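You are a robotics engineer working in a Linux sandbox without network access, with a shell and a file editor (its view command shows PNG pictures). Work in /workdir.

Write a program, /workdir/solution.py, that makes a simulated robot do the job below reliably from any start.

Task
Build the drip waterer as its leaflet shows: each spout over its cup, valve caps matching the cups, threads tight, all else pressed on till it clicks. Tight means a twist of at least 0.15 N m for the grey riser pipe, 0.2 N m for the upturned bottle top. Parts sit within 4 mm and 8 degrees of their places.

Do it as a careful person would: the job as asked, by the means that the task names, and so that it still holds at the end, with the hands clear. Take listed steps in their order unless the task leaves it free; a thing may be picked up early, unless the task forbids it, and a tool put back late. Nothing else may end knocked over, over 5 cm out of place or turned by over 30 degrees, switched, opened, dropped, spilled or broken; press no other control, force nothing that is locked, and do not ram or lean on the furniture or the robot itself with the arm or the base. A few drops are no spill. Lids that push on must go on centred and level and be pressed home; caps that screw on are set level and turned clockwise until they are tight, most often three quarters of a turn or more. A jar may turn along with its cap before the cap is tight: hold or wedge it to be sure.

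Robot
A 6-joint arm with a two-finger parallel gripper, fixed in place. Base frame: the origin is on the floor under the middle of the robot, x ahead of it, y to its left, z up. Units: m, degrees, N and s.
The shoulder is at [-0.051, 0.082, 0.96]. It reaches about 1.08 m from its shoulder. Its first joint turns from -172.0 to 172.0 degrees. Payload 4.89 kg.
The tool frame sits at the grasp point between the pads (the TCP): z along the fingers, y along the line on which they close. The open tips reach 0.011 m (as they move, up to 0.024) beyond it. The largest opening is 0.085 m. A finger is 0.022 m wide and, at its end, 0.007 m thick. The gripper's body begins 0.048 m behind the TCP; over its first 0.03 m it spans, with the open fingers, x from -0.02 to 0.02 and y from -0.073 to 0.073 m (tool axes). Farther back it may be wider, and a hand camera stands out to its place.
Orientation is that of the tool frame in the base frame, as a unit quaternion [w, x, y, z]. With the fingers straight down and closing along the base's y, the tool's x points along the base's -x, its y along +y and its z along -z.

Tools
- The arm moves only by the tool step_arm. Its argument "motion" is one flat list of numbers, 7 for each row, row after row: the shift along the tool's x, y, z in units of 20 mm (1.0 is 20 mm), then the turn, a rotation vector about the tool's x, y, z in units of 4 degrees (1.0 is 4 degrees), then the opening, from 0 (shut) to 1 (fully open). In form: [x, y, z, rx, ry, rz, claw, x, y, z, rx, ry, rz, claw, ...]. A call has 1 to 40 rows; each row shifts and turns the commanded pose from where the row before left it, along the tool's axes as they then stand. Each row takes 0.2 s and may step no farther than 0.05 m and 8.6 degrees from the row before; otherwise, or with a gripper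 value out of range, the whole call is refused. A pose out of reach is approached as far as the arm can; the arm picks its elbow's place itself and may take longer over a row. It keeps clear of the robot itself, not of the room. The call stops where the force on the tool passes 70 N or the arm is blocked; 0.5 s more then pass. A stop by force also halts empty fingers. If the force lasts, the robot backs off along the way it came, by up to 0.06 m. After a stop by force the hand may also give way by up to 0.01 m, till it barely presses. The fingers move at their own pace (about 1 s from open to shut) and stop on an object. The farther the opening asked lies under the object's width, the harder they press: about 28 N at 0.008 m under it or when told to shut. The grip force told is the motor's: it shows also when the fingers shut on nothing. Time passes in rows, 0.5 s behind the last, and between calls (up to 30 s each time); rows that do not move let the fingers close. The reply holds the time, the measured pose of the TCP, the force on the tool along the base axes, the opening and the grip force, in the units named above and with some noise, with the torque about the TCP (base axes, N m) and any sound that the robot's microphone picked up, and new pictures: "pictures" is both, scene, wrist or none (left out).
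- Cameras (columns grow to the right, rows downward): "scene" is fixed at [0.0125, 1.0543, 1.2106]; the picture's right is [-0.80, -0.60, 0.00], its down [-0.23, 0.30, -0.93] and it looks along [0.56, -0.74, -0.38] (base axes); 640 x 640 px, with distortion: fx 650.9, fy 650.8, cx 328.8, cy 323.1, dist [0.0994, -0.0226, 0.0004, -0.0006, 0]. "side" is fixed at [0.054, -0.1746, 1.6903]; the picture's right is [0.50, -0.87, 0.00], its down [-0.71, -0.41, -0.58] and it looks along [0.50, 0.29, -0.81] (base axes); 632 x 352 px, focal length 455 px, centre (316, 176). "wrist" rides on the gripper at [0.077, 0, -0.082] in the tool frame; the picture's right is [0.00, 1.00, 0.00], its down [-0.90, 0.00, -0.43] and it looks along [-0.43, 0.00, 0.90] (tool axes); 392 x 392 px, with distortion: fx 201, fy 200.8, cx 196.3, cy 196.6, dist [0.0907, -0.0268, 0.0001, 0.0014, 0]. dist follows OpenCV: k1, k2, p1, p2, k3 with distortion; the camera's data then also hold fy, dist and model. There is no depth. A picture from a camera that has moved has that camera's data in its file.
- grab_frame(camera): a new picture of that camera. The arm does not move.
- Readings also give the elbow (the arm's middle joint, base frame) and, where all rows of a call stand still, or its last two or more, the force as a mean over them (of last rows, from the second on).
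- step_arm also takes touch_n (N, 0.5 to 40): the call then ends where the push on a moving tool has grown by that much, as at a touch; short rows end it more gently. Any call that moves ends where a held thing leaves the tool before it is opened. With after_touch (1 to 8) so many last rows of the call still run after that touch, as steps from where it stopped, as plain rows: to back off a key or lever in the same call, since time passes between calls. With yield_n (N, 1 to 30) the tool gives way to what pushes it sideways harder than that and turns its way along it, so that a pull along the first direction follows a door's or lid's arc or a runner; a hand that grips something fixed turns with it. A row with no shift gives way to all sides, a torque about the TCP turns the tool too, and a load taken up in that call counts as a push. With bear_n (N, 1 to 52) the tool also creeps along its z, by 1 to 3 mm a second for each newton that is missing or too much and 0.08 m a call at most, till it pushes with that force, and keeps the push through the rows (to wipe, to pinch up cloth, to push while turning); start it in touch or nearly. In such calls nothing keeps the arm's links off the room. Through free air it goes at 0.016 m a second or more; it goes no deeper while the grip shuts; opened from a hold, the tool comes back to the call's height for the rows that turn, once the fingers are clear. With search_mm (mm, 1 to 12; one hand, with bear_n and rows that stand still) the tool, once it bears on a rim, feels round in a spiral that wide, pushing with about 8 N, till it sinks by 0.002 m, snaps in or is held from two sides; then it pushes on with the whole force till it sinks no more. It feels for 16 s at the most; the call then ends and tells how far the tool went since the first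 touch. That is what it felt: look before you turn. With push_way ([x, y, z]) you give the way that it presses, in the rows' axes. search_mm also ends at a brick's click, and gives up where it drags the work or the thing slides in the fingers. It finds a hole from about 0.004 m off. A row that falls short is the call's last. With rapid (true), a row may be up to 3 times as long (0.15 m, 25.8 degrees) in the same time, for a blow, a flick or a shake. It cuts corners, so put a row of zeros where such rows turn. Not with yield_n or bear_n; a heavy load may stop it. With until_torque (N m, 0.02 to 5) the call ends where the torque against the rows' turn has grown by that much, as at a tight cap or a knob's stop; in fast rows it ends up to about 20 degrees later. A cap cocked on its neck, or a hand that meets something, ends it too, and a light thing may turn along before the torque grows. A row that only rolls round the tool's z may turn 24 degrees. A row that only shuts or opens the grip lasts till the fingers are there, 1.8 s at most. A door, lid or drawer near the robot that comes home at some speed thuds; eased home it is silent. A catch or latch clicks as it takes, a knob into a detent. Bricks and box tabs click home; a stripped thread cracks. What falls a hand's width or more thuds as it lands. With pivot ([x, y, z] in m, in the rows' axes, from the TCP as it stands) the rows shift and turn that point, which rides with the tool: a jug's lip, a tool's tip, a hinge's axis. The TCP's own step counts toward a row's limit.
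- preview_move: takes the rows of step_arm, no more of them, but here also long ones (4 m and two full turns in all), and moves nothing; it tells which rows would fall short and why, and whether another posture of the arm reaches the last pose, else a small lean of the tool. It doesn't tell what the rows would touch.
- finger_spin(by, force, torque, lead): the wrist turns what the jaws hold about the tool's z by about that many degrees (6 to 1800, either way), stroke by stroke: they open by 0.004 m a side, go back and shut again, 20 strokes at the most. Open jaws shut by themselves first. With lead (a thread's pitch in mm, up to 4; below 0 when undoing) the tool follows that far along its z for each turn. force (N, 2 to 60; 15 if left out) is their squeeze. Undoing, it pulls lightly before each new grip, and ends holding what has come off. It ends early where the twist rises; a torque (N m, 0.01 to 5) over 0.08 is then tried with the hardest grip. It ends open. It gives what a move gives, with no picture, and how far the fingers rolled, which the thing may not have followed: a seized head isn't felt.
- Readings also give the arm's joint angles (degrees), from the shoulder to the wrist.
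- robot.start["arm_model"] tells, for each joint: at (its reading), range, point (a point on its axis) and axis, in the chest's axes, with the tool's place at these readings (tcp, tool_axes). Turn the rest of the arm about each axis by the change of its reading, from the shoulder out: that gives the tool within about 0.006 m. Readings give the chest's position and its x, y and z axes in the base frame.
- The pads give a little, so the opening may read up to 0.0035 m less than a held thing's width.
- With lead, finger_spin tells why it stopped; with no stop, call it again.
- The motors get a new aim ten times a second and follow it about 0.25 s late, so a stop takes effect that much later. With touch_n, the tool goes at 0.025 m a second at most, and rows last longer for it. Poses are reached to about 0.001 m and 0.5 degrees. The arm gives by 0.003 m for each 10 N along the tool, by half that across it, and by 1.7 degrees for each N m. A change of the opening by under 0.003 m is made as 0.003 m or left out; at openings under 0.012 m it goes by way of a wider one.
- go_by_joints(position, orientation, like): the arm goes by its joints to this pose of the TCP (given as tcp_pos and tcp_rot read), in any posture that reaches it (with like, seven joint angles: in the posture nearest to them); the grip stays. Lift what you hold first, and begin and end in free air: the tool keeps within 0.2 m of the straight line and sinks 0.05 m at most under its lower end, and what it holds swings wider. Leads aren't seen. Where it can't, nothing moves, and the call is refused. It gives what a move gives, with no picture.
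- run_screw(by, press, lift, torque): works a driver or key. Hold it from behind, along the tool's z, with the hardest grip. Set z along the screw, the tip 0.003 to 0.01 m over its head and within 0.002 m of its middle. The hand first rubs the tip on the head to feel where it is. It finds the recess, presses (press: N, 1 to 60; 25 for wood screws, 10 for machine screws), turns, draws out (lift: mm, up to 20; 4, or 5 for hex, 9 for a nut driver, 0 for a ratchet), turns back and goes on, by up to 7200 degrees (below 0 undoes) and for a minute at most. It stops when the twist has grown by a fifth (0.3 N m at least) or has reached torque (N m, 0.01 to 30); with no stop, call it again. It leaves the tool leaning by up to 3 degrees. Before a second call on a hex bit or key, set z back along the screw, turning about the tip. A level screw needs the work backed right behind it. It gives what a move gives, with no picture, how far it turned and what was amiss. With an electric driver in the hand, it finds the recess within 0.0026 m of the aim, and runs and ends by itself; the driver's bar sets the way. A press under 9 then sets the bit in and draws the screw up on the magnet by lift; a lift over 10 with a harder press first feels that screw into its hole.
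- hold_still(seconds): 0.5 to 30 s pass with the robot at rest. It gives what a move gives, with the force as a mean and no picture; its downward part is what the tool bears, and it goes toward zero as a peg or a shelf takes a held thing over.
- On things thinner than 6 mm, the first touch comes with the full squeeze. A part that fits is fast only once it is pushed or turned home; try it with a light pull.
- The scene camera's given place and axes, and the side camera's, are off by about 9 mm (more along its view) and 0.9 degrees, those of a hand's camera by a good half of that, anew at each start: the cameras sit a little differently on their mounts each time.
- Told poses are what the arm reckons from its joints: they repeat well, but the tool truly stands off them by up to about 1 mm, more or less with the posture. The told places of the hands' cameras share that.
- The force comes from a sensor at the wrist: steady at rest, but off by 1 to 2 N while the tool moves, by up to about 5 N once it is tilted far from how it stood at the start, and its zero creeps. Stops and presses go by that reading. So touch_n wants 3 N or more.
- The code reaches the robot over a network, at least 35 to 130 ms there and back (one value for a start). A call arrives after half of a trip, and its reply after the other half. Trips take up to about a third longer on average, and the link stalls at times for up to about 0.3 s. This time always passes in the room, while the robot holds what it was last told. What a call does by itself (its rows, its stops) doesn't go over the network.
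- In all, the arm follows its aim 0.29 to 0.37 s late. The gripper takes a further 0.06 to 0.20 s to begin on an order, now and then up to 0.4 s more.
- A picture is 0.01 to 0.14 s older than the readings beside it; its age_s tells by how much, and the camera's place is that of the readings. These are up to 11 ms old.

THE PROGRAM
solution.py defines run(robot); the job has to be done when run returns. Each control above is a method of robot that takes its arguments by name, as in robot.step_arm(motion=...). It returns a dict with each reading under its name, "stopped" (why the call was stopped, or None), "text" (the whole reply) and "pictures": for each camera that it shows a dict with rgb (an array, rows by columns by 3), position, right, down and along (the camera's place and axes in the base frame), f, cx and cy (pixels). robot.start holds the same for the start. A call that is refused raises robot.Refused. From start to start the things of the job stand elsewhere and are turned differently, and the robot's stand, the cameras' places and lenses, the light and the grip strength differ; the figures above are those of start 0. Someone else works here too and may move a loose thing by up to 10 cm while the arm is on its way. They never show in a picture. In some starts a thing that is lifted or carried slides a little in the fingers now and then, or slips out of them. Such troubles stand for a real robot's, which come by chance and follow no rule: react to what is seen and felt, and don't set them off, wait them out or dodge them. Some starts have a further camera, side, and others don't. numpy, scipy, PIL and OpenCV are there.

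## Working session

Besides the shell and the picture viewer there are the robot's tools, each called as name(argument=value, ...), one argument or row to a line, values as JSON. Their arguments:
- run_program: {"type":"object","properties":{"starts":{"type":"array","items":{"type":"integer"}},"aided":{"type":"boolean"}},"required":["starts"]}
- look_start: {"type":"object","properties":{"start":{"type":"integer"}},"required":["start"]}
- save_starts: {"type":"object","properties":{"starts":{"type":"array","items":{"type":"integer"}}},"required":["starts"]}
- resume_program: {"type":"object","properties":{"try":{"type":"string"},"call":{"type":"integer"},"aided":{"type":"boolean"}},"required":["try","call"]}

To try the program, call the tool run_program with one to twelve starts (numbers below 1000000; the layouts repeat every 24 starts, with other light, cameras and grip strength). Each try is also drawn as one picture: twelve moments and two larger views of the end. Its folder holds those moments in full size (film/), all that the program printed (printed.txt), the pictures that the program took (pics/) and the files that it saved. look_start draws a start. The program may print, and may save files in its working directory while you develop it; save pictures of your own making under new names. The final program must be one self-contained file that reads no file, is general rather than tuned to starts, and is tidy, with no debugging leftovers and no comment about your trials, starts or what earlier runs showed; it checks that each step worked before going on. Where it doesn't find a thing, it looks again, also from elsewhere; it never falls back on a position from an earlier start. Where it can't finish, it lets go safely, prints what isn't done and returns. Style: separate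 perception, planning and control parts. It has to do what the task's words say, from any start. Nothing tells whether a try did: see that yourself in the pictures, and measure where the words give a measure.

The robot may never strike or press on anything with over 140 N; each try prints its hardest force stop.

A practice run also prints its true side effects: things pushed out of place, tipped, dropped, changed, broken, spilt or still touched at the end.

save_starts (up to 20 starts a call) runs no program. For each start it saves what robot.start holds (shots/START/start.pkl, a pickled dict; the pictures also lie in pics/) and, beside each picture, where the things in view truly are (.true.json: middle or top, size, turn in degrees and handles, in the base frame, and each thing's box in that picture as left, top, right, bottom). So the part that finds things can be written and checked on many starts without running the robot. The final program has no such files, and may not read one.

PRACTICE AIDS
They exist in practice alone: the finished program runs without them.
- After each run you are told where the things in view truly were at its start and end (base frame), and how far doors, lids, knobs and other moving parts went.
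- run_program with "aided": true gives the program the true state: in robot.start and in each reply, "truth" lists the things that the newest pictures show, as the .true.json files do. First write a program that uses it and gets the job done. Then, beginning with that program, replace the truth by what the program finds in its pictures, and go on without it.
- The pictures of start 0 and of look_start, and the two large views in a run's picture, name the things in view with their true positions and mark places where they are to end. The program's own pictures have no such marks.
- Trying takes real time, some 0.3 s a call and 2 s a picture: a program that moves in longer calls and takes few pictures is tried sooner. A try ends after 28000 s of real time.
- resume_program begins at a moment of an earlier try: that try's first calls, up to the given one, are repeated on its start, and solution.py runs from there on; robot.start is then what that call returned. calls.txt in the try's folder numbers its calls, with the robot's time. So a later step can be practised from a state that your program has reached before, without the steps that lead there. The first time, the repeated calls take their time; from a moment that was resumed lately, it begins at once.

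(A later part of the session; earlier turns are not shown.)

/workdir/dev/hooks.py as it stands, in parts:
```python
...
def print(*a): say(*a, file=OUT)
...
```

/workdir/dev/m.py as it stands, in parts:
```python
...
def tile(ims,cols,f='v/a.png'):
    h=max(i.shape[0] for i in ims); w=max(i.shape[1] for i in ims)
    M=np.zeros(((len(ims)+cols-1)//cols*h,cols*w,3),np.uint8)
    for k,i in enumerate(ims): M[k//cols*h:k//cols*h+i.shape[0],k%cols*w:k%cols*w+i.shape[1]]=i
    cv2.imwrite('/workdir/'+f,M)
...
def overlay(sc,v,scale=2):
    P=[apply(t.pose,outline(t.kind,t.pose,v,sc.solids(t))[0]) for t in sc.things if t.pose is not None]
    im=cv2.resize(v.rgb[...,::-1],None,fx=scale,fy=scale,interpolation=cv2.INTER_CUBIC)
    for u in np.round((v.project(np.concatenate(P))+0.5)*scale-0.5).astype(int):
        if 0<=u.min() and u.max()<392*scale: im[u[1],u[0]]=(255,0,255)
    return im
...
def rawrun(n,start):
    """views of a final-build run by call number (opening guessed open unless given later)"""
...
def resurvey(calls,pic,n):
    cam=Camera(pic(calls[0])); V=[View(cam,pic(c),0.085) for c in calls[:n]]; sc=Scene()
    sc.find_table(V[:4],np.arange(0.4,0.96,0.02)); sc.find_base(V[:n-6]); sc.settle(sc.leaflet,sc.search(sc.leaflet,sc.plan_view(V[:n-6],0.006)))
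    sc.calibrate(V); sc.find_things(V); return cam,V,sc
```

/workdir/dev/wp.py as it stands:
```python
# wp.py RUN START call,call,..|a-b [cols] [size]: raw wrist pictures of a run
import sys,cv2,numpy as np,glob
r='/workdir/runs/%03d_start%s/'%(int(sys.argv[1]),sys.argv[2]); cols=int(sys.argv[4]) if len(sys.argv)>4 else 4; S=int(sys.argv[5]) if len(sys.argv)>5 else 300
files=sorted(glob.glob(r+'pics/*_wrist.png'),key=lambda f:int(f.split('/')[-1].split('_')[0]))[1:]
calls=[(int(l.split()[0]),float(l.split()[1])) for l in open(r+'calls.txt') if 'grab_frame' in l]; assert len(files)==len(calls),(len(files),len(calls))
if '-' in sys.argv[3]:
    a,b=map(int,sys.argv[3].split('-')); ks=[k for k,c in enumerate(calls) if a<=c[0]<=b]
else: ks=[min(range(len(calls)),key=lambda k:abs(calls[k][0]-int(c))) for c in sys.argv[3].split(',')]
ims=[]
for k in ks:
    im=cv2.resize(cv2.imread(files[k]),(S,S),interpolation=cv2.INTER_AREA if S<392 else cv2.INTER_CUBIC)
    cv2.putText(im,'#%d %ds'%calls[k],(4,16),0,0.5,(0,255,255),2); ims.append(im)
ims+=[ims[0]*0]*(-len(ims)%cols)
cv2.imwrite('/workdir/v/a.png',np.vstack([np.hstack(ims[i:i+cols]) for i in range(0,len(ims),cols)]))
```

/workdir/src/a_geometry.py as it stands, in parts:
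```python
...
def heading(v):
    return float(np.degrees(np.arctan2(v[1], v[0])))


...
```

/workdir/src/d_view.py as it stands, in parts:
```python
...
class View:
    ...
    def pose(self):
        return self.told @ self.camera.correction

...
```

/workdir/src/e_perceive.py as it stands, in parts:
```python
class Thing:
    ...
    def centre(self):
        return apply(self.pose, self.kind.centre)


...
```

View /workdir/runs/054_start249/film.png

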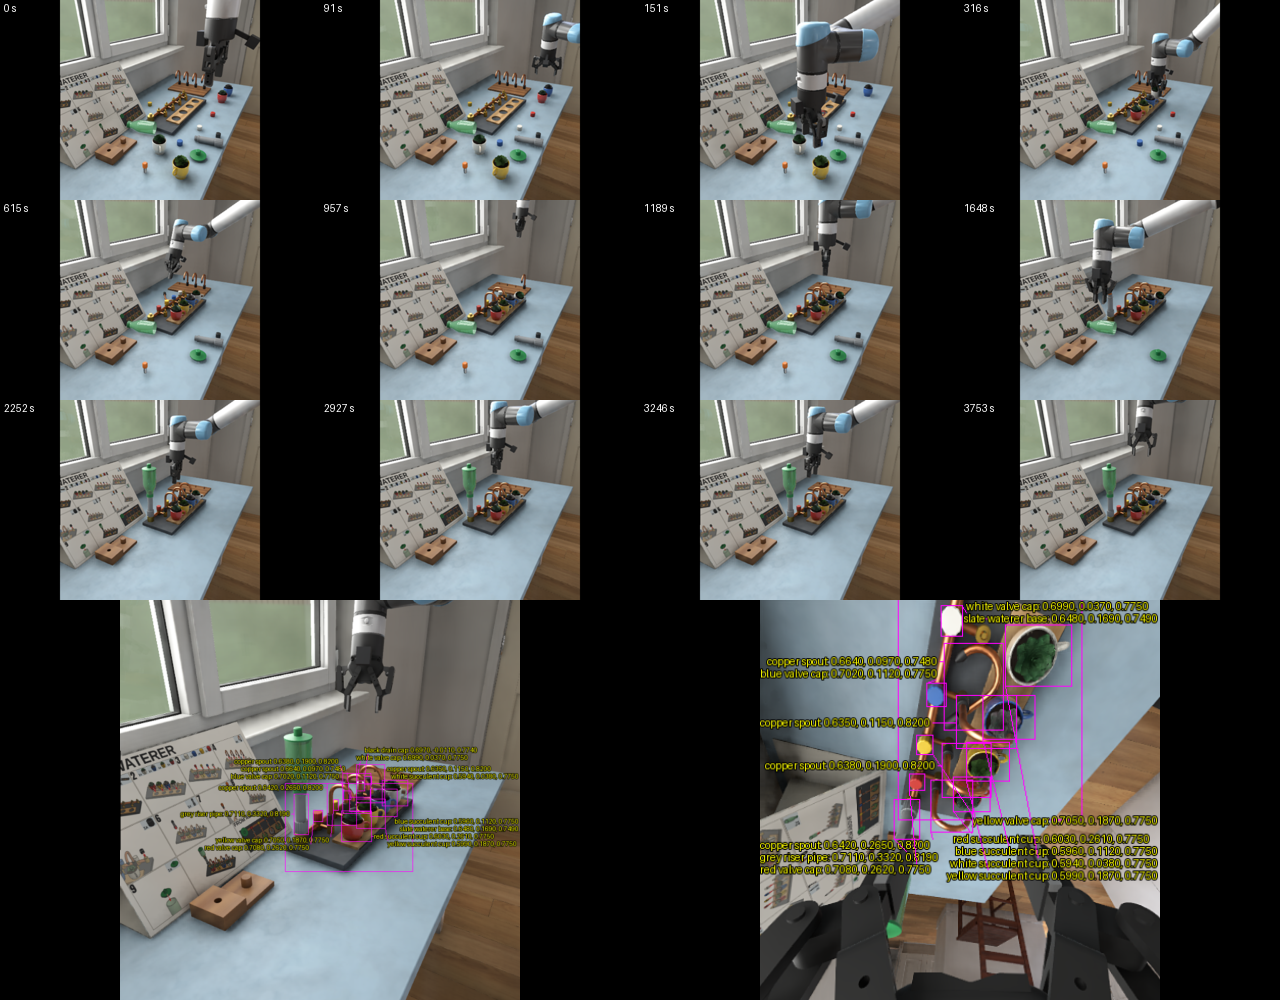

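View /workdir/runs/054_start250/film.png

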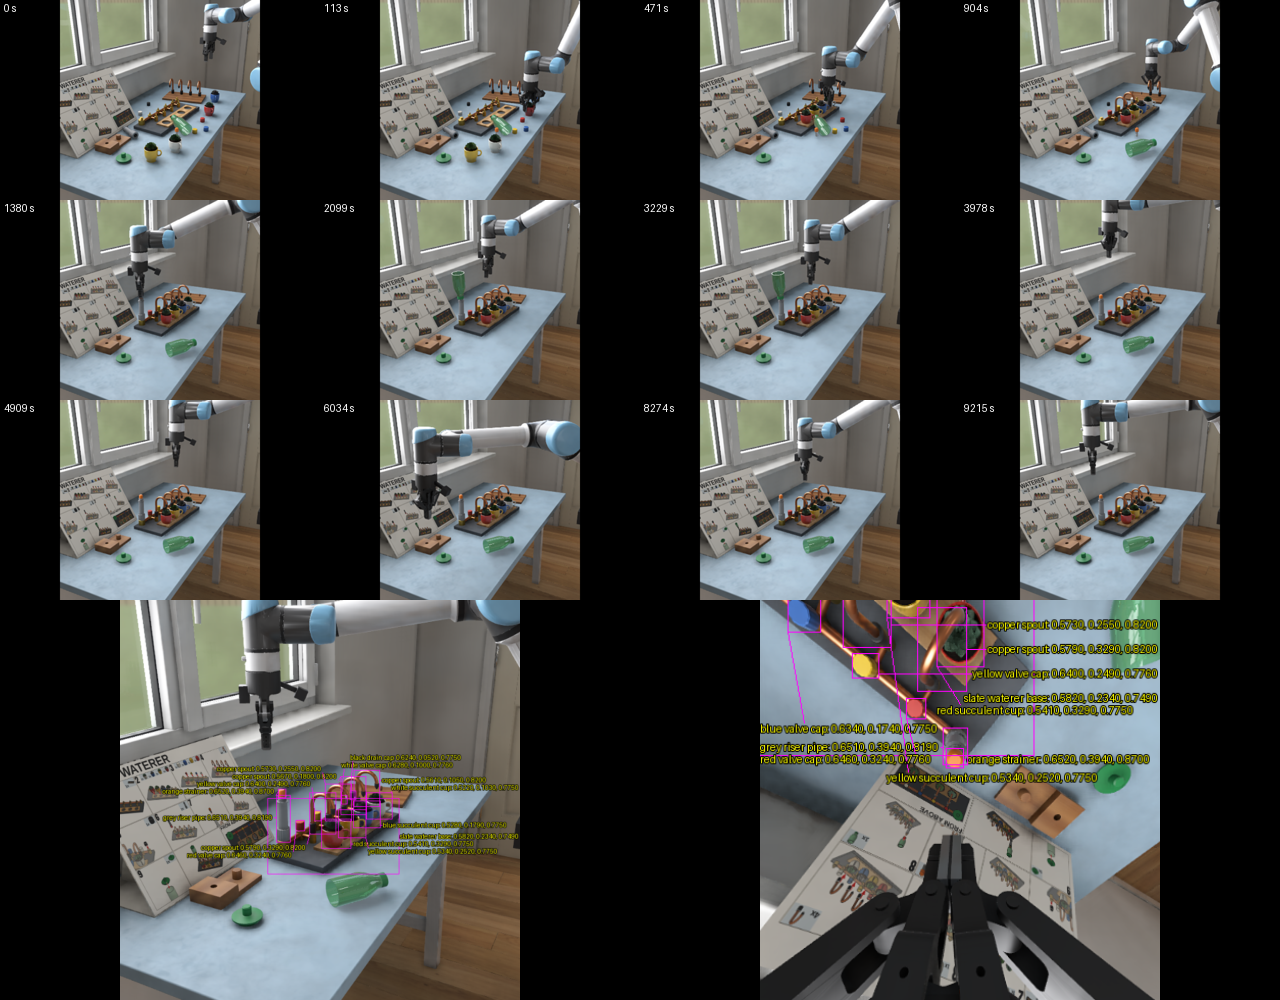

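```bash
cd /workdir && cat src/f_plan.py
```

```text
# ======================================================================================
# Planning
# ======================================================================================

HOVER, BACK_OFF, LIFT, RELEASE = 0.04, 0.06, 0.03, 0.010
CARRY_HEIGHT, TRAVEL_HEIGHT = 0.018, 0.13
STROKE_STEP, MOST_TURNING = 8, 2200
YAWS = (0, 180, 90, -90, 45, -45, 135, -135)


def cheapest(options, *stages):
    """Yields (cost, option) by rising cost. Each stage adds to the cost, and is reckoned only when needed."""
    heap = sorted((cost, index, 0, option) for index, (cost, option) in enumerate(options))
    while heap:
        cost, index, stage, option = heapq.heappop(heap)
        if stage == len(stages):
            yield cost, option
        elif (cost := cost + stages[stage](option)) < np.inf:
            heapq.heappush(heap, (cost, index, stage + 1, option))


def line(a, b, step=0.025):
    distance, angle = gap(a, b)
    count = int(max(distance / step, angle / 7)) + 1
    return [blend(a, b, (i + 1) / count) for i in range(count)]


def swing(a, b, step=0.032):
    """A path round the robot's first joint that turns the tool as evenly moving joints would."""
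    qa, qb = joints_for(a), joints_for(b)
    if qa is None or qb is None:
        return None
    start, end = (np.array([heading(p), np.hypot(*p[:2]), p[2]]) for p in (a[:3, 3] - SHOULDER, b[:3, 3] - SHOULDER))

    def poses(count):
        path = []
        for share in np.arange(1, count + 1) / count:
            bearing, radius, z = start + share * (end - start)
            pose = arm_frames(qa + share * (qb - qa))[-1]
            pose[:3, 3] = SHOULDER + apply(turn(Z, bearing), [radius, 0, z])
            path.append(pose)
        return path

    rough = [a, *poses(8)]
    largest = np.max([gap(p, q) for p, q in zip(rough, rough[1:])], axis=0)
    return poses(int(8 * max(largest / [step, 230 * step])) + 1)


class Space:
    """Tells how far the robot, with what it carries, keeps from the obstacles."""

    def __init__(self, obstacles, opening, part=None, hold=None):
        self.obstacles, self.spheres, self.loaded = obstacles, hand_spheres(round(opening * 1000)), part is not None
        if self.loaded:
            self.spheres = np.r_[self.spheres, np.c_[apply(hold, part.kind.spheres[:, :3]), part.kind.spheres[:, 3]]]

    def hand_gaps(self, tool):
        near = self.obstacles.near(apply(tool, -0.05 * Z), 0.22)
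        return (near.distances(apply(tool, self.spheres[:, :3])) - self.spheres[:, 3]).min(axis=1)

    def gaps(self, tool):
        """The gaps to the obstacles near the hand and the arm's least gap; negative if out of reach."""
        q = joints_for(tool)
        if q is None:
            return np.array([-1.0])
        arm = arm_spheres(q)
        return np.r_[self.hand_gaps(tool), (self.obstacles.distance(arm[:, :3]) - arm[:, 3]).min() - 0.005]

    def crowding(self, *tools):
        """A cost that grows as the gaps shrink, and is infinite where the robot does not fit."""
        cost = 0.0
        for tool in tools:
            gaps = self.gaps(tool)
            if gaps.min() < 0.0015:
                return np.inf
            cost += (np.maximum(1 - gaps / 0.014, 0) ** 2).sum()
        return cost

    def is_clear(self, start, path, margin):
        """Whether the path keeps that gap. The less the gap, the closer it is tried, so as not to skip a thin thing."""
        steps = (line(a, b, 0.01 + 2 * max(margin, 0)) for a, b in zip([start, *path], path))
        return all(self.gaps(tool).min() > margin for tool in itertools.chain.from_iterable(steps))

    def margin(self, tool):
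        """The gap that a way from or to that pose has to keep."""
        return min(0.012, self.gaps(tool).min() - 0.002)

    def bridge(self, start, across, end):
        """The path from start to end by way of the poses across, or None if it is not clear."""
        up, down, margins = line(start, across[0]), line(across[-1], end), (self.margin(start), self.margin(end))
        legs = (across[0], across, max(min(margins), 0.004)), (start, up, margins[0]), (across[-1], down, margins[1])
        return [*up, *across, across[-1], *down] if all(self.is_clear(*leg) for leg in legs) else None

    def sagged(self, start, across, end, floor):
        """The poses across, let down as near to the floor and the obstacles as a gentle slope allows."""
        drops = []
        for tool in across:
            drop, most = 0.0, bottom(self.spheres, tool) - floor
            while drop < most and (room := self.hand_gaps(raised(tool, -drop)).min(initial=1) - CARRY_HEIGHT) > 0.002:
                drop += room
            drops.append(min(drop, most))
        for i, pose in ((0, start), (-1, end)):
            drops[i] = min(drops[i], across[i][2, 3] - pose[2, 3])
        index = np.arange(len(across))
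        drops = (drops + 0.014 * np.maximum(np.abs(index - index[:, None]) - 1, 0)).min(axis=1)
        return [raised(tool, -drop) for tool, drop in zip(across, drops)]

    def routes(self, start, end, floor):
        """Clear paths that rise, swing above the floor and come down again, the lowest first. A load keeps low."""
        if self.gaps(end).min() < 0:
            return
        direct = swing(start, end) if gap(start, end)[0] < 0.05 else None
        if direct and self.is_clear(start, direct, min(self.margin(start), self.margin(end))):
            yield direct
        detours = itertools.product((0, 0.03, 0.06, 0.1, 0.15, 0.21, 0.27, 0.33), (0, 0.06, 0.14, 0.25))
        for rise, pull in sorted(detours, key=lambda detour: detour[0] + detour[1] * (1 + self.loaded)):
            vias = []
            for pose in (start, end):
                out = (pose[:3, 3] - SHOULDER) * [1, 1, 0]
                inward = -unit(out) * np.clip(np.linalg.norm(out) - 0.5, -pull / 2, pull)
                vias.append(shift(*inward + max(floor + rise - bottom(self.spheres, pose), 0) * Z) @ pose)
            across = swing(*vias, 0.016 if self.loaded else 0.032)
            if across and (path := self.bridge(start, across := [vias[0], *across], end)):
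                yield self.loaded and self.bridge(start, self.sagged(start, across, end, floor), end) or path


class Grasp:
    """A way to hold a part: the tool's pose in the part's frame, and the openings of the fingers.

    Either the fingertips go past that height on the part's axis by depth, or, to keep them off the table where the
    part lies, only the corners of the pads bite past its axis by that much, and cover it evenly about that height.
    """

    def __init__(self, height, width, depth, play, bearing, lean, bite=None):
        self.key, self.bearing, self.lean = (height, depth, play, lean, bite), bearing, lean
        self.width, self.opening = width, min(width + 2 * play, MAX_OPENING)
        aside = 0.0
        if bite:
            sine, cosine = abs(np.sin(np.radians(lean))), np.cos(np.radians(lean))
            along_tip, along_side = min(bite * sine / abs(cosine), PAD_WIDTH * sine), bite * abs(cosine) / sine
            height += np.sign(cosine) * (along_tip - along_side - PAD_WIDTH * sine) / 2
            aside, depth = np.sign(lean) * (PAD_WIDTH / 2 * abs(cosine) - bite), 0.0
        pads = flat(0, 0, height, bearing) @ shift(aside) @ FLIP @ turn(Y, lean)
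        self.tool = pads @ shift(z=depth - tip_reach(width))

    def fits(self, kind):
        """Whether nothing but the pads comes near the part itself."""
        return all(Space(kind.solids, opening).hand_gaps(self.tool).min() > 0.0014
                   for opening in (self.width + 0.008, self.opening))


def is_handy(part, pose):
    """Whether the part, taken at that pose, is held exactly enough to go straight to its place."""
    return pose[2, 2] > 0.98 or part.kind in (PIPE, BOTTLE, STRAINER)


def posture_cost(tool):
    """Upright hands with the wrist in mid range are the most exact."""
    q = joints_for(tool)
    return (angle_between(tool[:3, 2], -Z) / 45) ** 2 + 0.3 * (q[5] / 170) ** 2 + max(25 - q[2], 0) / 20


def holding_cost(tool):
    """A part sits best between fingers that close along a level line."""
    return posture_cost(tool) + 3 * abs(tool[2, 1])


class Planner:
    """Chooses viewpoints, grasps and places in the scene as it is known."""

    def __init__(self, scene, ignored=None):
        self.scene, self.ignored = scene, ignored

    def obstacles(self, *without):
        return Solids.join([self.scene.room, self.scene.solids(self.ignored, *without)])

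    def viewpoints(self, thing, target, distance, yaw, pitch):
        """Tool poses from which the camera sees the target, those nearest to the wish first."""
        space, screen = Space(self.obstacles(), MAX_OPENING), self.obstacles(thing)
        sight = apply(turn(Y, -12), Z)
        wishes = itertools.product(range(-180, 180, 20), range(-45, 31, 15), (0, 0.04, 0.1))
        for turned, pitched, farther in sorted(wishes, key=lambda w: abs(w[0]) + abs(w[1] - pitch) * 1.5 + 400 * w[2]):
            facing = turn(Z, heading(target - SHOULDER) + yaw + turned) @ FLIP @ turn(Y, pitched)
            tool = shift(*target - apply(facing, CAMERA_MOUNT[:3, 3] + (distance + farther) * sight)) @ facing
            eye = apply(tool, CAMERA_MOUNT[:3, 3])
            if space.gaps(tool).min() > 0.02 and not screen.hide(target[None] + 0.03 * unit(eye - target), eye)[0]:
                yield tool

    def grasps(self, part, pose):
        """The grasps of the part at that pose that the arm can reach from above, with their costs."""
        sides, leans = range(0, 360, 15), (0, 12, 24, 36, 50) if pose[2, 2] > 0 else (180, 145, 130)
        holds = [(0.2 * rank, grip, None) for rank, grip in enumerate(part.kind.grips)]
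        if abs(pose[2, 2]) < 0.9:
            sides = heading(pose[2, :3]) + np.array([0, -8, 8, -16, 16, -24, 24])
            leans = (20, 35, 45, 55, 70, 90, 110, 125, 145, 160)
            slim = dict.fromkeys(grip[:2] for grip in part.kind.grips if grip[1] < 0.023)
            holds += [(0.2 * rank + cost, (*grip, 0), bite)
                      for rank, grip in enumerate(slim) for cost, bite in ((0.4, 0.007), (0.8, 0.0045))]
        options = itertools.product(holds, sides, leans, (1, -1), (0.008, 0.004))
        for (cost, grip, bite), side, lean, sign, play in options:
            grasp = Grasp(*grip, play, side + 90 * (1 - sign), sign * lean, bite)
            tool = pose @ grasp.tool
            if tool[2, 2] < -0.5 and (lean or sign > 0) and joints_for(tool) is not None:
                misses = sum(np.less(gap(tool, missed), (0.005, 10)).all() for missed in part.missed)
                yield cost + 0.8 * (play < 0.008) + 2 * misses + holding_cost(tool), grasp

    def settings(self, part, goal, hold, opening):
        """The tool poses that set the held part at its goal, with their costs, the best first."""
        obstacles = self.obstacles(part)
        hand, loaded = Space(obstacles, opening), Space(obstacles, opening, part, hold)
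        tools = [goal @ turn(Z, spin) @ inverse(hold) for spin in (range(0, 360, 15) if part.kind.symmetric else [0])]
        options = [(holding_cost(tool), tool) for tool in tools if tool[2, 2] < -0.4 and joints_for(tool) is not None]
        return cheapest(options, lambda tool: hand.crowding(tool, tool @ shift(z=-BACK_OFF))
                        + loaded.crowding(raised(tool, HOVER)))

    def picks(self, part, pose, *stages):
        """The grasps that can take the part from that pose, the best first; the stages add further costs."""
        obstacles = self.obstacles(part)

        def approach(grasp):
            return Space(obstacles, grasp.opening).crowding(pose @ grasp.tool, pose @ grasp.tool @ shift(z=-BACK_OFF))

        def lift(grasp):
            if not grasp.fits(part.kind):
                return np.inf
            return Space(obstacles, grasp.width).crowding(pose @ grasp.tool, raised(pose @ grasp.tool, LIFT))

        return cheapest(self.grasps(part, pose), *stages[:-1], approach, lift, *stages[-1:])

    def transfers(self, part, pose, goal):
        """The grasps that can take the part from the pose to the goal, the best first."""
        costs = {}

        def least(grasp):
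            return (grasp.lean / 45) ** 2 if goal[2, 2] > 0.9 else 0.0

        def setting(grasp):
            key = grasp.key if part.kind.symmetric else (grasp.key, grasp.bearing)
            if key not in costs:
                costs[key] = next(self.settings(part, goal, inverse(grasp.tool), grasp.width + RELEASE), [np.inf])[0]
            return costs[key] - least(grasp)

        return self.picks(part, pose, lambda grasp: least(grasp) if least(grasp) < 2.2 else np.inf, setting)

    def transfer_cost(self, part, pose, goal):
        return next(self.transfers(part, pose, goal), [np.inf])[0]

    def effort(self, part, without=None):
        """The cost of moving the part to its goal or else to a stopover, if need be without some other part."""
        planner, goal = Planner(self.scene, without), self.scene.goal(part)
        straight = planner.transfer_cost(part, part.pose, goal) if is_handy(part, part.pose) else np.inf
        return straight if straight < 5 else min(5 + next(planner.picks(part, part.pose), [10])[0], straight)

    def in_the_way(self, part):
        """The loose parts that should be moved first: those that could roll away, then one that crowds the hand."""
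        places = [part.centre, self.scene.goal(part)[:3, 3]]
        near = [other for other in self.scene.parts if other.pose is not None and other is not part
                and not other.fixed and other.kind is not SPOUT and other.solids.distance(places).min() < 0.12]
        yield from [other for other in near
                    if self.scene.is_perched(other) and other.solids.distance([part.centre])[0] < 0.06]
        if near and (effort := self.effort(part)) > 4:
            eased, other = min(((self.effort(part, other), other) for other in near), key=first)
            if eased < effort - 2:
                yield other

    def free_spots(self, part):
        """Points of the table that are far from other things and easy to reach, the best first."""
        scene = self.scene
        points = PlanView([], scene.low + 0.07, scene.high - 0.07, 0.02).grid.reshape(-1, 3) + scene.level * Z
        room = np.minimum(scene.solids(part).distance(points + 0.01 * Z), 0.13)
        costs = -room + 0.25 * np.abs(np.linalg.norm((points - SHOULDER)[:, :2], axis=1) - 0.6)
        costs += 0.03 * np.linalg.norm(points - scene.base.centre, axis=1)
        spots = []
        for i in np.argsort(costs):
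            if room[i] > part.kind.radius + 0.012 and all(np.linalg.norm(points[i] - spot) > 0.08 for spot in spots):
                spots.append(points[i])
        return spots[:4]

    def resting_places(self, part):
        """Poses in which the part can be left on free spots of the table, last of them tilted as it now is."""
        kind = part.kind
        rests = [rest for rest, _, _ in kind.rests if rest[2, 3] < 0.005 or rest[2, 2] < 0.9]
        if abs(part.pose[2, 2]) < 0.9 or kind is SPOUT:
            centred = shift(*-part.centre[:2], -bottom(kind.spheres, part.pose)) @ part.pose
            rests.append(turn(Z, -heading(centred[:3, 2])) @ centred)
        for spot, rest in itertools.product(self.free_spots(part), rests):
            for yaw in [0] if kind.symmetric and rest[2, 2] > 0.9 else YAWS:
                yield flat(*spot, heading(spot - SHOULDER) + yaw) @ rest

    def stopovers(self, part):
        """Poses, with their joints, at which a part that can't go straight to its goal can be taken anew.

        A spout can only stand on its stem, though turned any way. Failing all else, the part is laid down elsewhere.
        """
        goal = self.scene.goal(part)
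        places = [(goal @ turn(Z, yaw), part.joint._replace(force=4)) for yaw in YAWS if part.kind is SPOUT]
        places += [(pose, ON_TABLE) for pose in self.resting_places(part) if part.kind is not SPOUT or pose[2, 2] < 0.9]
        handy = [place for place in places if is_handy(part, place[0])][:16]
        others = [place for place in places if not is_handy(part, place[0])][:32]
        for index, (pose, joint) in enumerate(handy + others) if next(self.picks(part, part.pose), None) else ():
            if self.transfer_cost(part, part.pose, pose) < np.inf:
                if index >= len(handy) or self.transfer_cost(part, pose, goal) < np.inf:
                    yield pose, joint

    def spout_rank(self, spout, goal):
        """How early a loose spout should go: first one on the base, then the easy ones, last those fallen or lost."""
        if spout.pose is None or spout.failures > 2 and gap(spout.pose, goal)[0] > 0.01:
            return 40 + spout.failures
        if self.scene.base.solids.distance([spout.centre * [1, 1, 0] + self.scene.level * Z])[0] < 0.01:
            return np.linalg.norm(spout.pose[:3, 3] - goal[:3, 3]) - 1
        return min(self.transfer_cost(spout, spout.pose, goal), 20) if is_handy(spout, spout.pose) else 30

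    def pressings(self, part):
        """Tool poses with the shut fingertips on the top of the part, the best first."""
        space = Space(self.obstacles(part), 0)
        tools = [part.pose @ Grasp(part.kind.top, 0, 0, 0, bearing, lean).tool
                 for bearing in range(0, 360, 15) for lean in (0, -10, 10)]
        options = [(posture_cost(tool) + 20 * (1 + tool[2, 2]), tool) for tool in tools if joints_for(tool) is not None]
        return cheapest(options, lambda tool: space.crowding(tool, raised(tool, 0.02)))

    def base_grips(self):
        """Grasps of the base by its last spout fitting, with the fingers closing along its length, the best first."""
        base = self.scene.base
        grasps = [Grasp(0.036, 0.017, 0.008, 0.008, bearing, lean) for bearing in (90, -90) for lean in (0, -15, 15)]
        tools = [(base.pose @ shift(STATIONS[-1], SPOUT_ROW) @ grasp.tool, grasp) for grasp in grasps]
        return cheapest(((posture_cost(tool), (tool, grasp)) for tool, grasp in tools if joints_for(tool) is not None),
                        lambda option: Space(self.obstacles(base), option[1].opening).crowding(option[0]))

    def strokes(self, part):
        """The longest run of tool poses that turns the part clockwise about its own axis, and their opening."""
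        width = part.kind.grips[0][1]
        best, opening = [], width + 0.018
        space = Space(self.obstacles(part), opening)
        upright = shift(*part.pose[:3, 3])
        for lean in (0, 15, -15, 30, -30, 45, -45):
            tools = [upright @ Grasp(part.kind.top - 0.025, width, 0.012, 0, -bearing, lean).tool
                     for bearing in range(0, 360, STROKE_STEP)]
            rolls = [joints_for(tool)[5] if space.gaps(tool).min() > 0.006 else None for tool in tools]
            run = []
            for i in list(range(len(tools))) * 2:
                joined = rolls[i] is not None and rolls[i - 1] is not None and abs(rolls[i] - rolls[i - 1]) < 90
                run = run + [tools[i]] if joined else []
                best = max(best, run[:38], key=len)
            if len(best) * STROKE_STEP >= 100 - abs(lean):
                break
        return best, opening
```

```bash
cd /workdir && awk '$2>1150 && $2<1900{printf "%s(%d)%s ", $1,$2,substr($4,1,1)}' runs/054_start250/calls.txt | tr ' ' '\n' | grep -v 'p$' | tr '\n' ' '
```

```text
650(1151)s 652(1157)s 653(1157)g 655(1167)s 656(1171)s 657(1171)g 659(1178)s 660(1178)g 662(1186)s 663(1186)g 664(1187)s 665(1192)s 666(1193)s 667(1194)s 668(1196)s 669(1197)s 670(1198)s 671(1201)s 672(1202)s 673(1203)s 674(1206)s 675(1207)s 676(1208)s 677(1210)s 678(1211)s 679(1212)s 680(1215)s 681(1216)s 682(1217)s 683(1219)s 684(1220)s 685(1221)s 686(1224)s 687(1225)s 688(1226)s 689(1229)s 690(1230)s 691(1232)s 693(1241)s 694(1244)s 695(1245)s 696(1258)s 697(1259)s 698(1268)s 699(1269)s 700(1282)s 701(1284)s 702(1292)s 703(1294)s 704(1305)s 705(1307)s 706(1315)s 707(1317)s 708(1326)s 709(1327)s 710(1328)s 711(1329)s 712(1330)s 713(1331)s 714(1332)s 715(1333)s 716(1334)s 717(1335)s 718(1337)s 719(1337)g 721(1340)s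 722(1340)g 724(1345)s 725(1345)g 727(1348)s 728(1349)g 730(1356)s 731(1356)g 732(1357)s 733(1360)s 734(1361)s 735(1363)s 737(1370)s 738(1370)g 739(1371)s 740(1379)s 741(1381)s 742(1382)s 743(1384)s 744(1384)g 746(1388)s 747(1388)g 749(1393)s 750(1393)g 752(1396)s 753(1396)g 755(1401)s 756(1401)g 757(1402)s 758(1406)s 759(1408)s 760(1409)s 762(1418)s 763(1418)g 764(1419)s 765(1424)s 766(1425)s 767(1426)s 768(1429)s 769(1430)s 770(1431)s 771(1433)s 772(1434)s 773(1435)s 774(1438)s 775(1439)s 776(1440)s 777(1442)s 778(1443)s 779(1444)s 780(1447)s 781(1448)s 782(1449)s 783(1451)s 784(1452)s 785(1454)s 786(1456)s 787(1458)s 789(1466)s 790(1466)g 792(1475)s 793(1479)s 794(1479)g 796(1487)s 797(1487)g 799(1493)s 800(1493)g 801(1494)s 802(1497)s 803(1498)s 804(1499)s 805(1502)s 806(1503)s 807(1504)s 808(1506)s 809(1507)s 810(1508)s 811(1511)s 812(1512)s 813(1513)s 814(1516)s 815(1517)s 816(1518)s 817(1520)s 818(1521)s 819(1522)s 820(1525)s 821(1526)s 822(1527)s 823(1529)s 824(1530)s 825(1531)s 826(1534)s 827(1535)s 828(1536)s 829(1539)s 830(1540)s 831(1541)s 832(1543)s 833(1544)s 834(1545)s 835(1548)s 836(1549)s 837(1550)s 838(1553)s 839(1554)s 840(1555)s 841(1558)s 842(1559)s 843(1560)s 844(1562)s 845(1564)s 847(1565)s 848(1565)g 849(1567)s 850(1571)s 851(1572)s 852(1573)s 853(1576)s 854(1577)s 855(1578)s 856(1580)s 857(1581)s 858(1582)s 859(1585)s 860(1586)s 861(1587)s 862(1589)s 863(1590)s 864(1591)s 865(1594)s 866(1595)s 867(1596)s 868(1599)s 869(1600)s 870(1601)s 871(1603)s 872(1604)s 873(1605)s 874(1608)s 875(1609)s 876(1610)s 877(1613)s 878(1614)s 879(1615)s 880(1618)s 881(1619)s 882(1620)s 883(1622)s 884(1623)s 885(1624)s 886(1627)s 887(1628)s 888(1629)s 889(1632)s 890(1633)s 891(1634)s 892(1637)s 893(1638)s 894(1639)s 895(1642)s 896(1643)s 897(1644)s 898(1647)s 899(1648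)s 900(1649)s 901(1655)s 902(1656)s 903(1658)s 905(1665)s 906(1667)s 907(1669)s 909(1676)s 910(1676)g 912(1681)s 913(1681)g 915(1684)s 916(1684)g 918(1690)s 919(1690)g 921(1697)s 922(1697)g 924(1701)s 925(1701)g 927(1706)s 928(1706)g 930(1713)s 931(1713)g 933(1717)s 934(1717)g 936(1722)s 937(1722)g 939(1729)s 940(1729)g 942(1732)s 943(1732)g 945(1750)s 946(1750)g 948(1755)s 949(1755)g 951(1758)s 952(1758)g 954(1786)s 955(1787)g 957(1797)s 958(1798)s 959(1798)g 961(1809)s 962(1812)s 963(1812)g 965(1837)s 966(1837)g 968(1842)s 969(1842)g 971(1850)s 972(1850)g 974(1878)s 975(1878)g 977(1883)s 978(1883)g 980(1886)s 981(1886)g 
```

```bash
cd /workdir && python dev/wp.py 54 250 657,660,663,719,738,744,763,790,794,797,800,848,910,913,916,919 4 330
```

```text
(no output)
```

View /workdir/v/a.png

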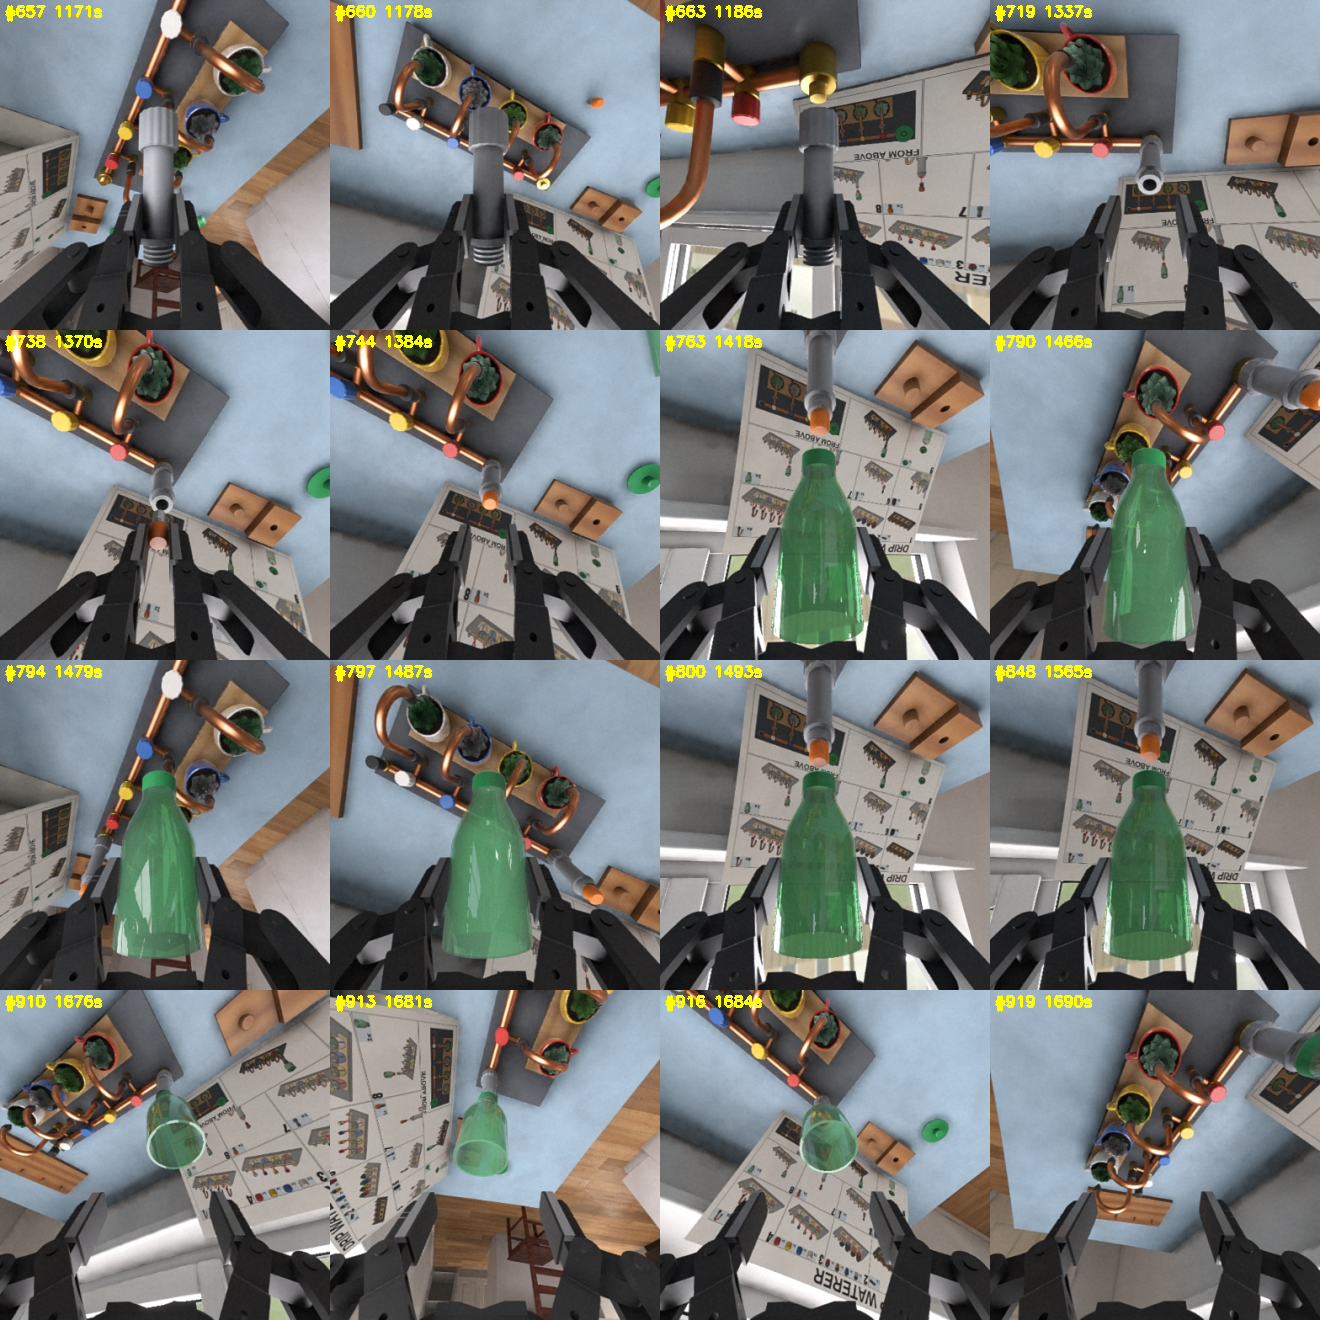

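```bash
cd /workdir && cat > dev/w3.py <<'E'
exec(open('/workdir/dev/m.py').read())
calls,pic=rawrun(54,250)
print([c for c in calls if c<90])
cam,V,sc=resurvey(calls,pic,sum(c<=62 for c in calls))
print('level',sc.level,'base',sc.base.pose[:3,3],heading(sc.base.pose[:3,0]),sc.base.quality)
print(cam.correction[:3,3]*1000, Rotation.from_matrix(cam.correction[:3,:3]).as_rotvec(degrees=True))
for t in sc.things: print(t.name,round(t.quality,2),None if t.pose is None else t.centre.round(4))
pickle.dump((cam.correction,sc.level,sc.low,sc.high,[t.pose for t in sc.things]),open('/tmp/s250.pkl','wb'))
ims=[overlay(sc,v,1) for v in V[-6:]]
tile([cv2.resize(overlay(sc,v,2),(520,520),interpolation=cv2.INTER_AREA) for v in V[-6:]],3)
E
python dev/w3.py;  awk '$2>60 && $2<1160{printf "%s(%d)%s ", $1,$2,substr($4,1,1)}' runs/054_start250/calls.txt | tr ' ' '\n' | grep 'g$' | tr '\n' ' '
```

```text
[5, 8, 11, 14, 17, 20, 23, 26, 29, 32, 35, 38, 41, 44, 47, 50, 53, 56, 59, 62, 65, 68, 71, 74, 81]
level 0.7195700761261852 base [0.584  0.2333 0.7196] -94.96689622094858 0.7814297655088148
[ 5.0676 -5.0041 -3.7261] [-0.0902  0.2387  0.3546]
base 0.78 [0.584  0.2333 0.7486]
leaflet 0.53 [0.8296 0.5335 0.8489]
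spout rack 0.79 [ 0.642  -0.1025  0.7316]
block 0.85 [0.6708 0.5926 0.7348]
red cup 0.69 [0.4071 0.0979 0.7566]
yellow cup 0.59 [0.4598 0.6204 0.7566]
blue cup 0.63 [ 0.4471 -0.1167  0.7566]
white cup 0.59 [0.4067 0.5227 0.7566]
red valve cap 0.87 [0.414  0.1936 0.7301]
yellow valve cap 0.81 [0.4024 0.3313 0.7301]
blue valve cap 0.86 [0.363  0.2849 0.7301]
white valve cap 0.72 [0.7457 0.2625 0.7301]
red cup's spout 0.44 [ 0.7321 -0.0959  0.7865]
yellow cup's spout 0.45 [ 0.6727 -0.104   0.7865]
blue cup's spout 0.46 [ 0.6133 -0.1124  0.7865]
white cup's spout 0.46 [ 0.5539 -0.1207  0.7865]
drain cap 0.74 [0.7801 0.1163 0.7296]
riser pipe 0.58 [0.6647 0.4798 0.7345]
strainer 0.79 [0.4639 0.3971 0.7401]
bottle top 0.72 [0.476  0.3374 0.756 ]
lid 0.82 [0.5627 0.6705 0.7346]
50(60)g 53(64)g 56(67)g 59(70)g 62(74)g 65(94)g 68(99)g 71(102)g 74(106)g 81(120)g 111(173)g 115(184)g 118(190)g 121(194)g 169(275)g 188(311)g 191(316)g 194(319)g 197(323)g 200(328)g 203(331)g 206(334)g 213(350)g 220(366)g 223(371)g 226(374)g 229(380)g 232(385)g 235(388)g 238(392)g 245(407)g 252(421)g 255(427)g 258(430)g 261(434)g 264(439)g 267(442)g 270(447)g 277(464)g 284(479)g 287(484)g 290(487)g 293(491)g 296(496)g 299(499)g 302(506)g 309(518)g 320(539)g 323(543)g 326(548)g 329(551)g 332(555)g 335(560)g 338(563)g 341(574)g 354(602)g 357(607)g 360(610)g 363(618)g 370(631)g 381(652)g 384(656)g 387(661)g 390(664)g 393(669)g 400(682)g 411(703)g 414(706)g 417(711)g 420(714)g 423(719)g 430(731)g 441(751)g 444(759)g 447(764)g 450(767)g 453(772)g 460(788)g 467(807)g 470(814)g 473(819)g 476(822)g 479(828)g 486(842)g 502(878)g 505(884)g 508(889)g 511(892)g 514(898)g 521(911)g 527(926)g 530(931)g 533(936)g 536(939)g 539(944)g 546(958)g 553(975)g 556(979)g 559(984)g 562(987)g 565(993)g 572(1004)g 583(1024)g 586(1030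)g 589(1035)g 592(1038)g 595(1045)g 609(1079)g 612(1084)g 615(1087)g 618(1092)g 626(1112)g 653(1157)g 
```

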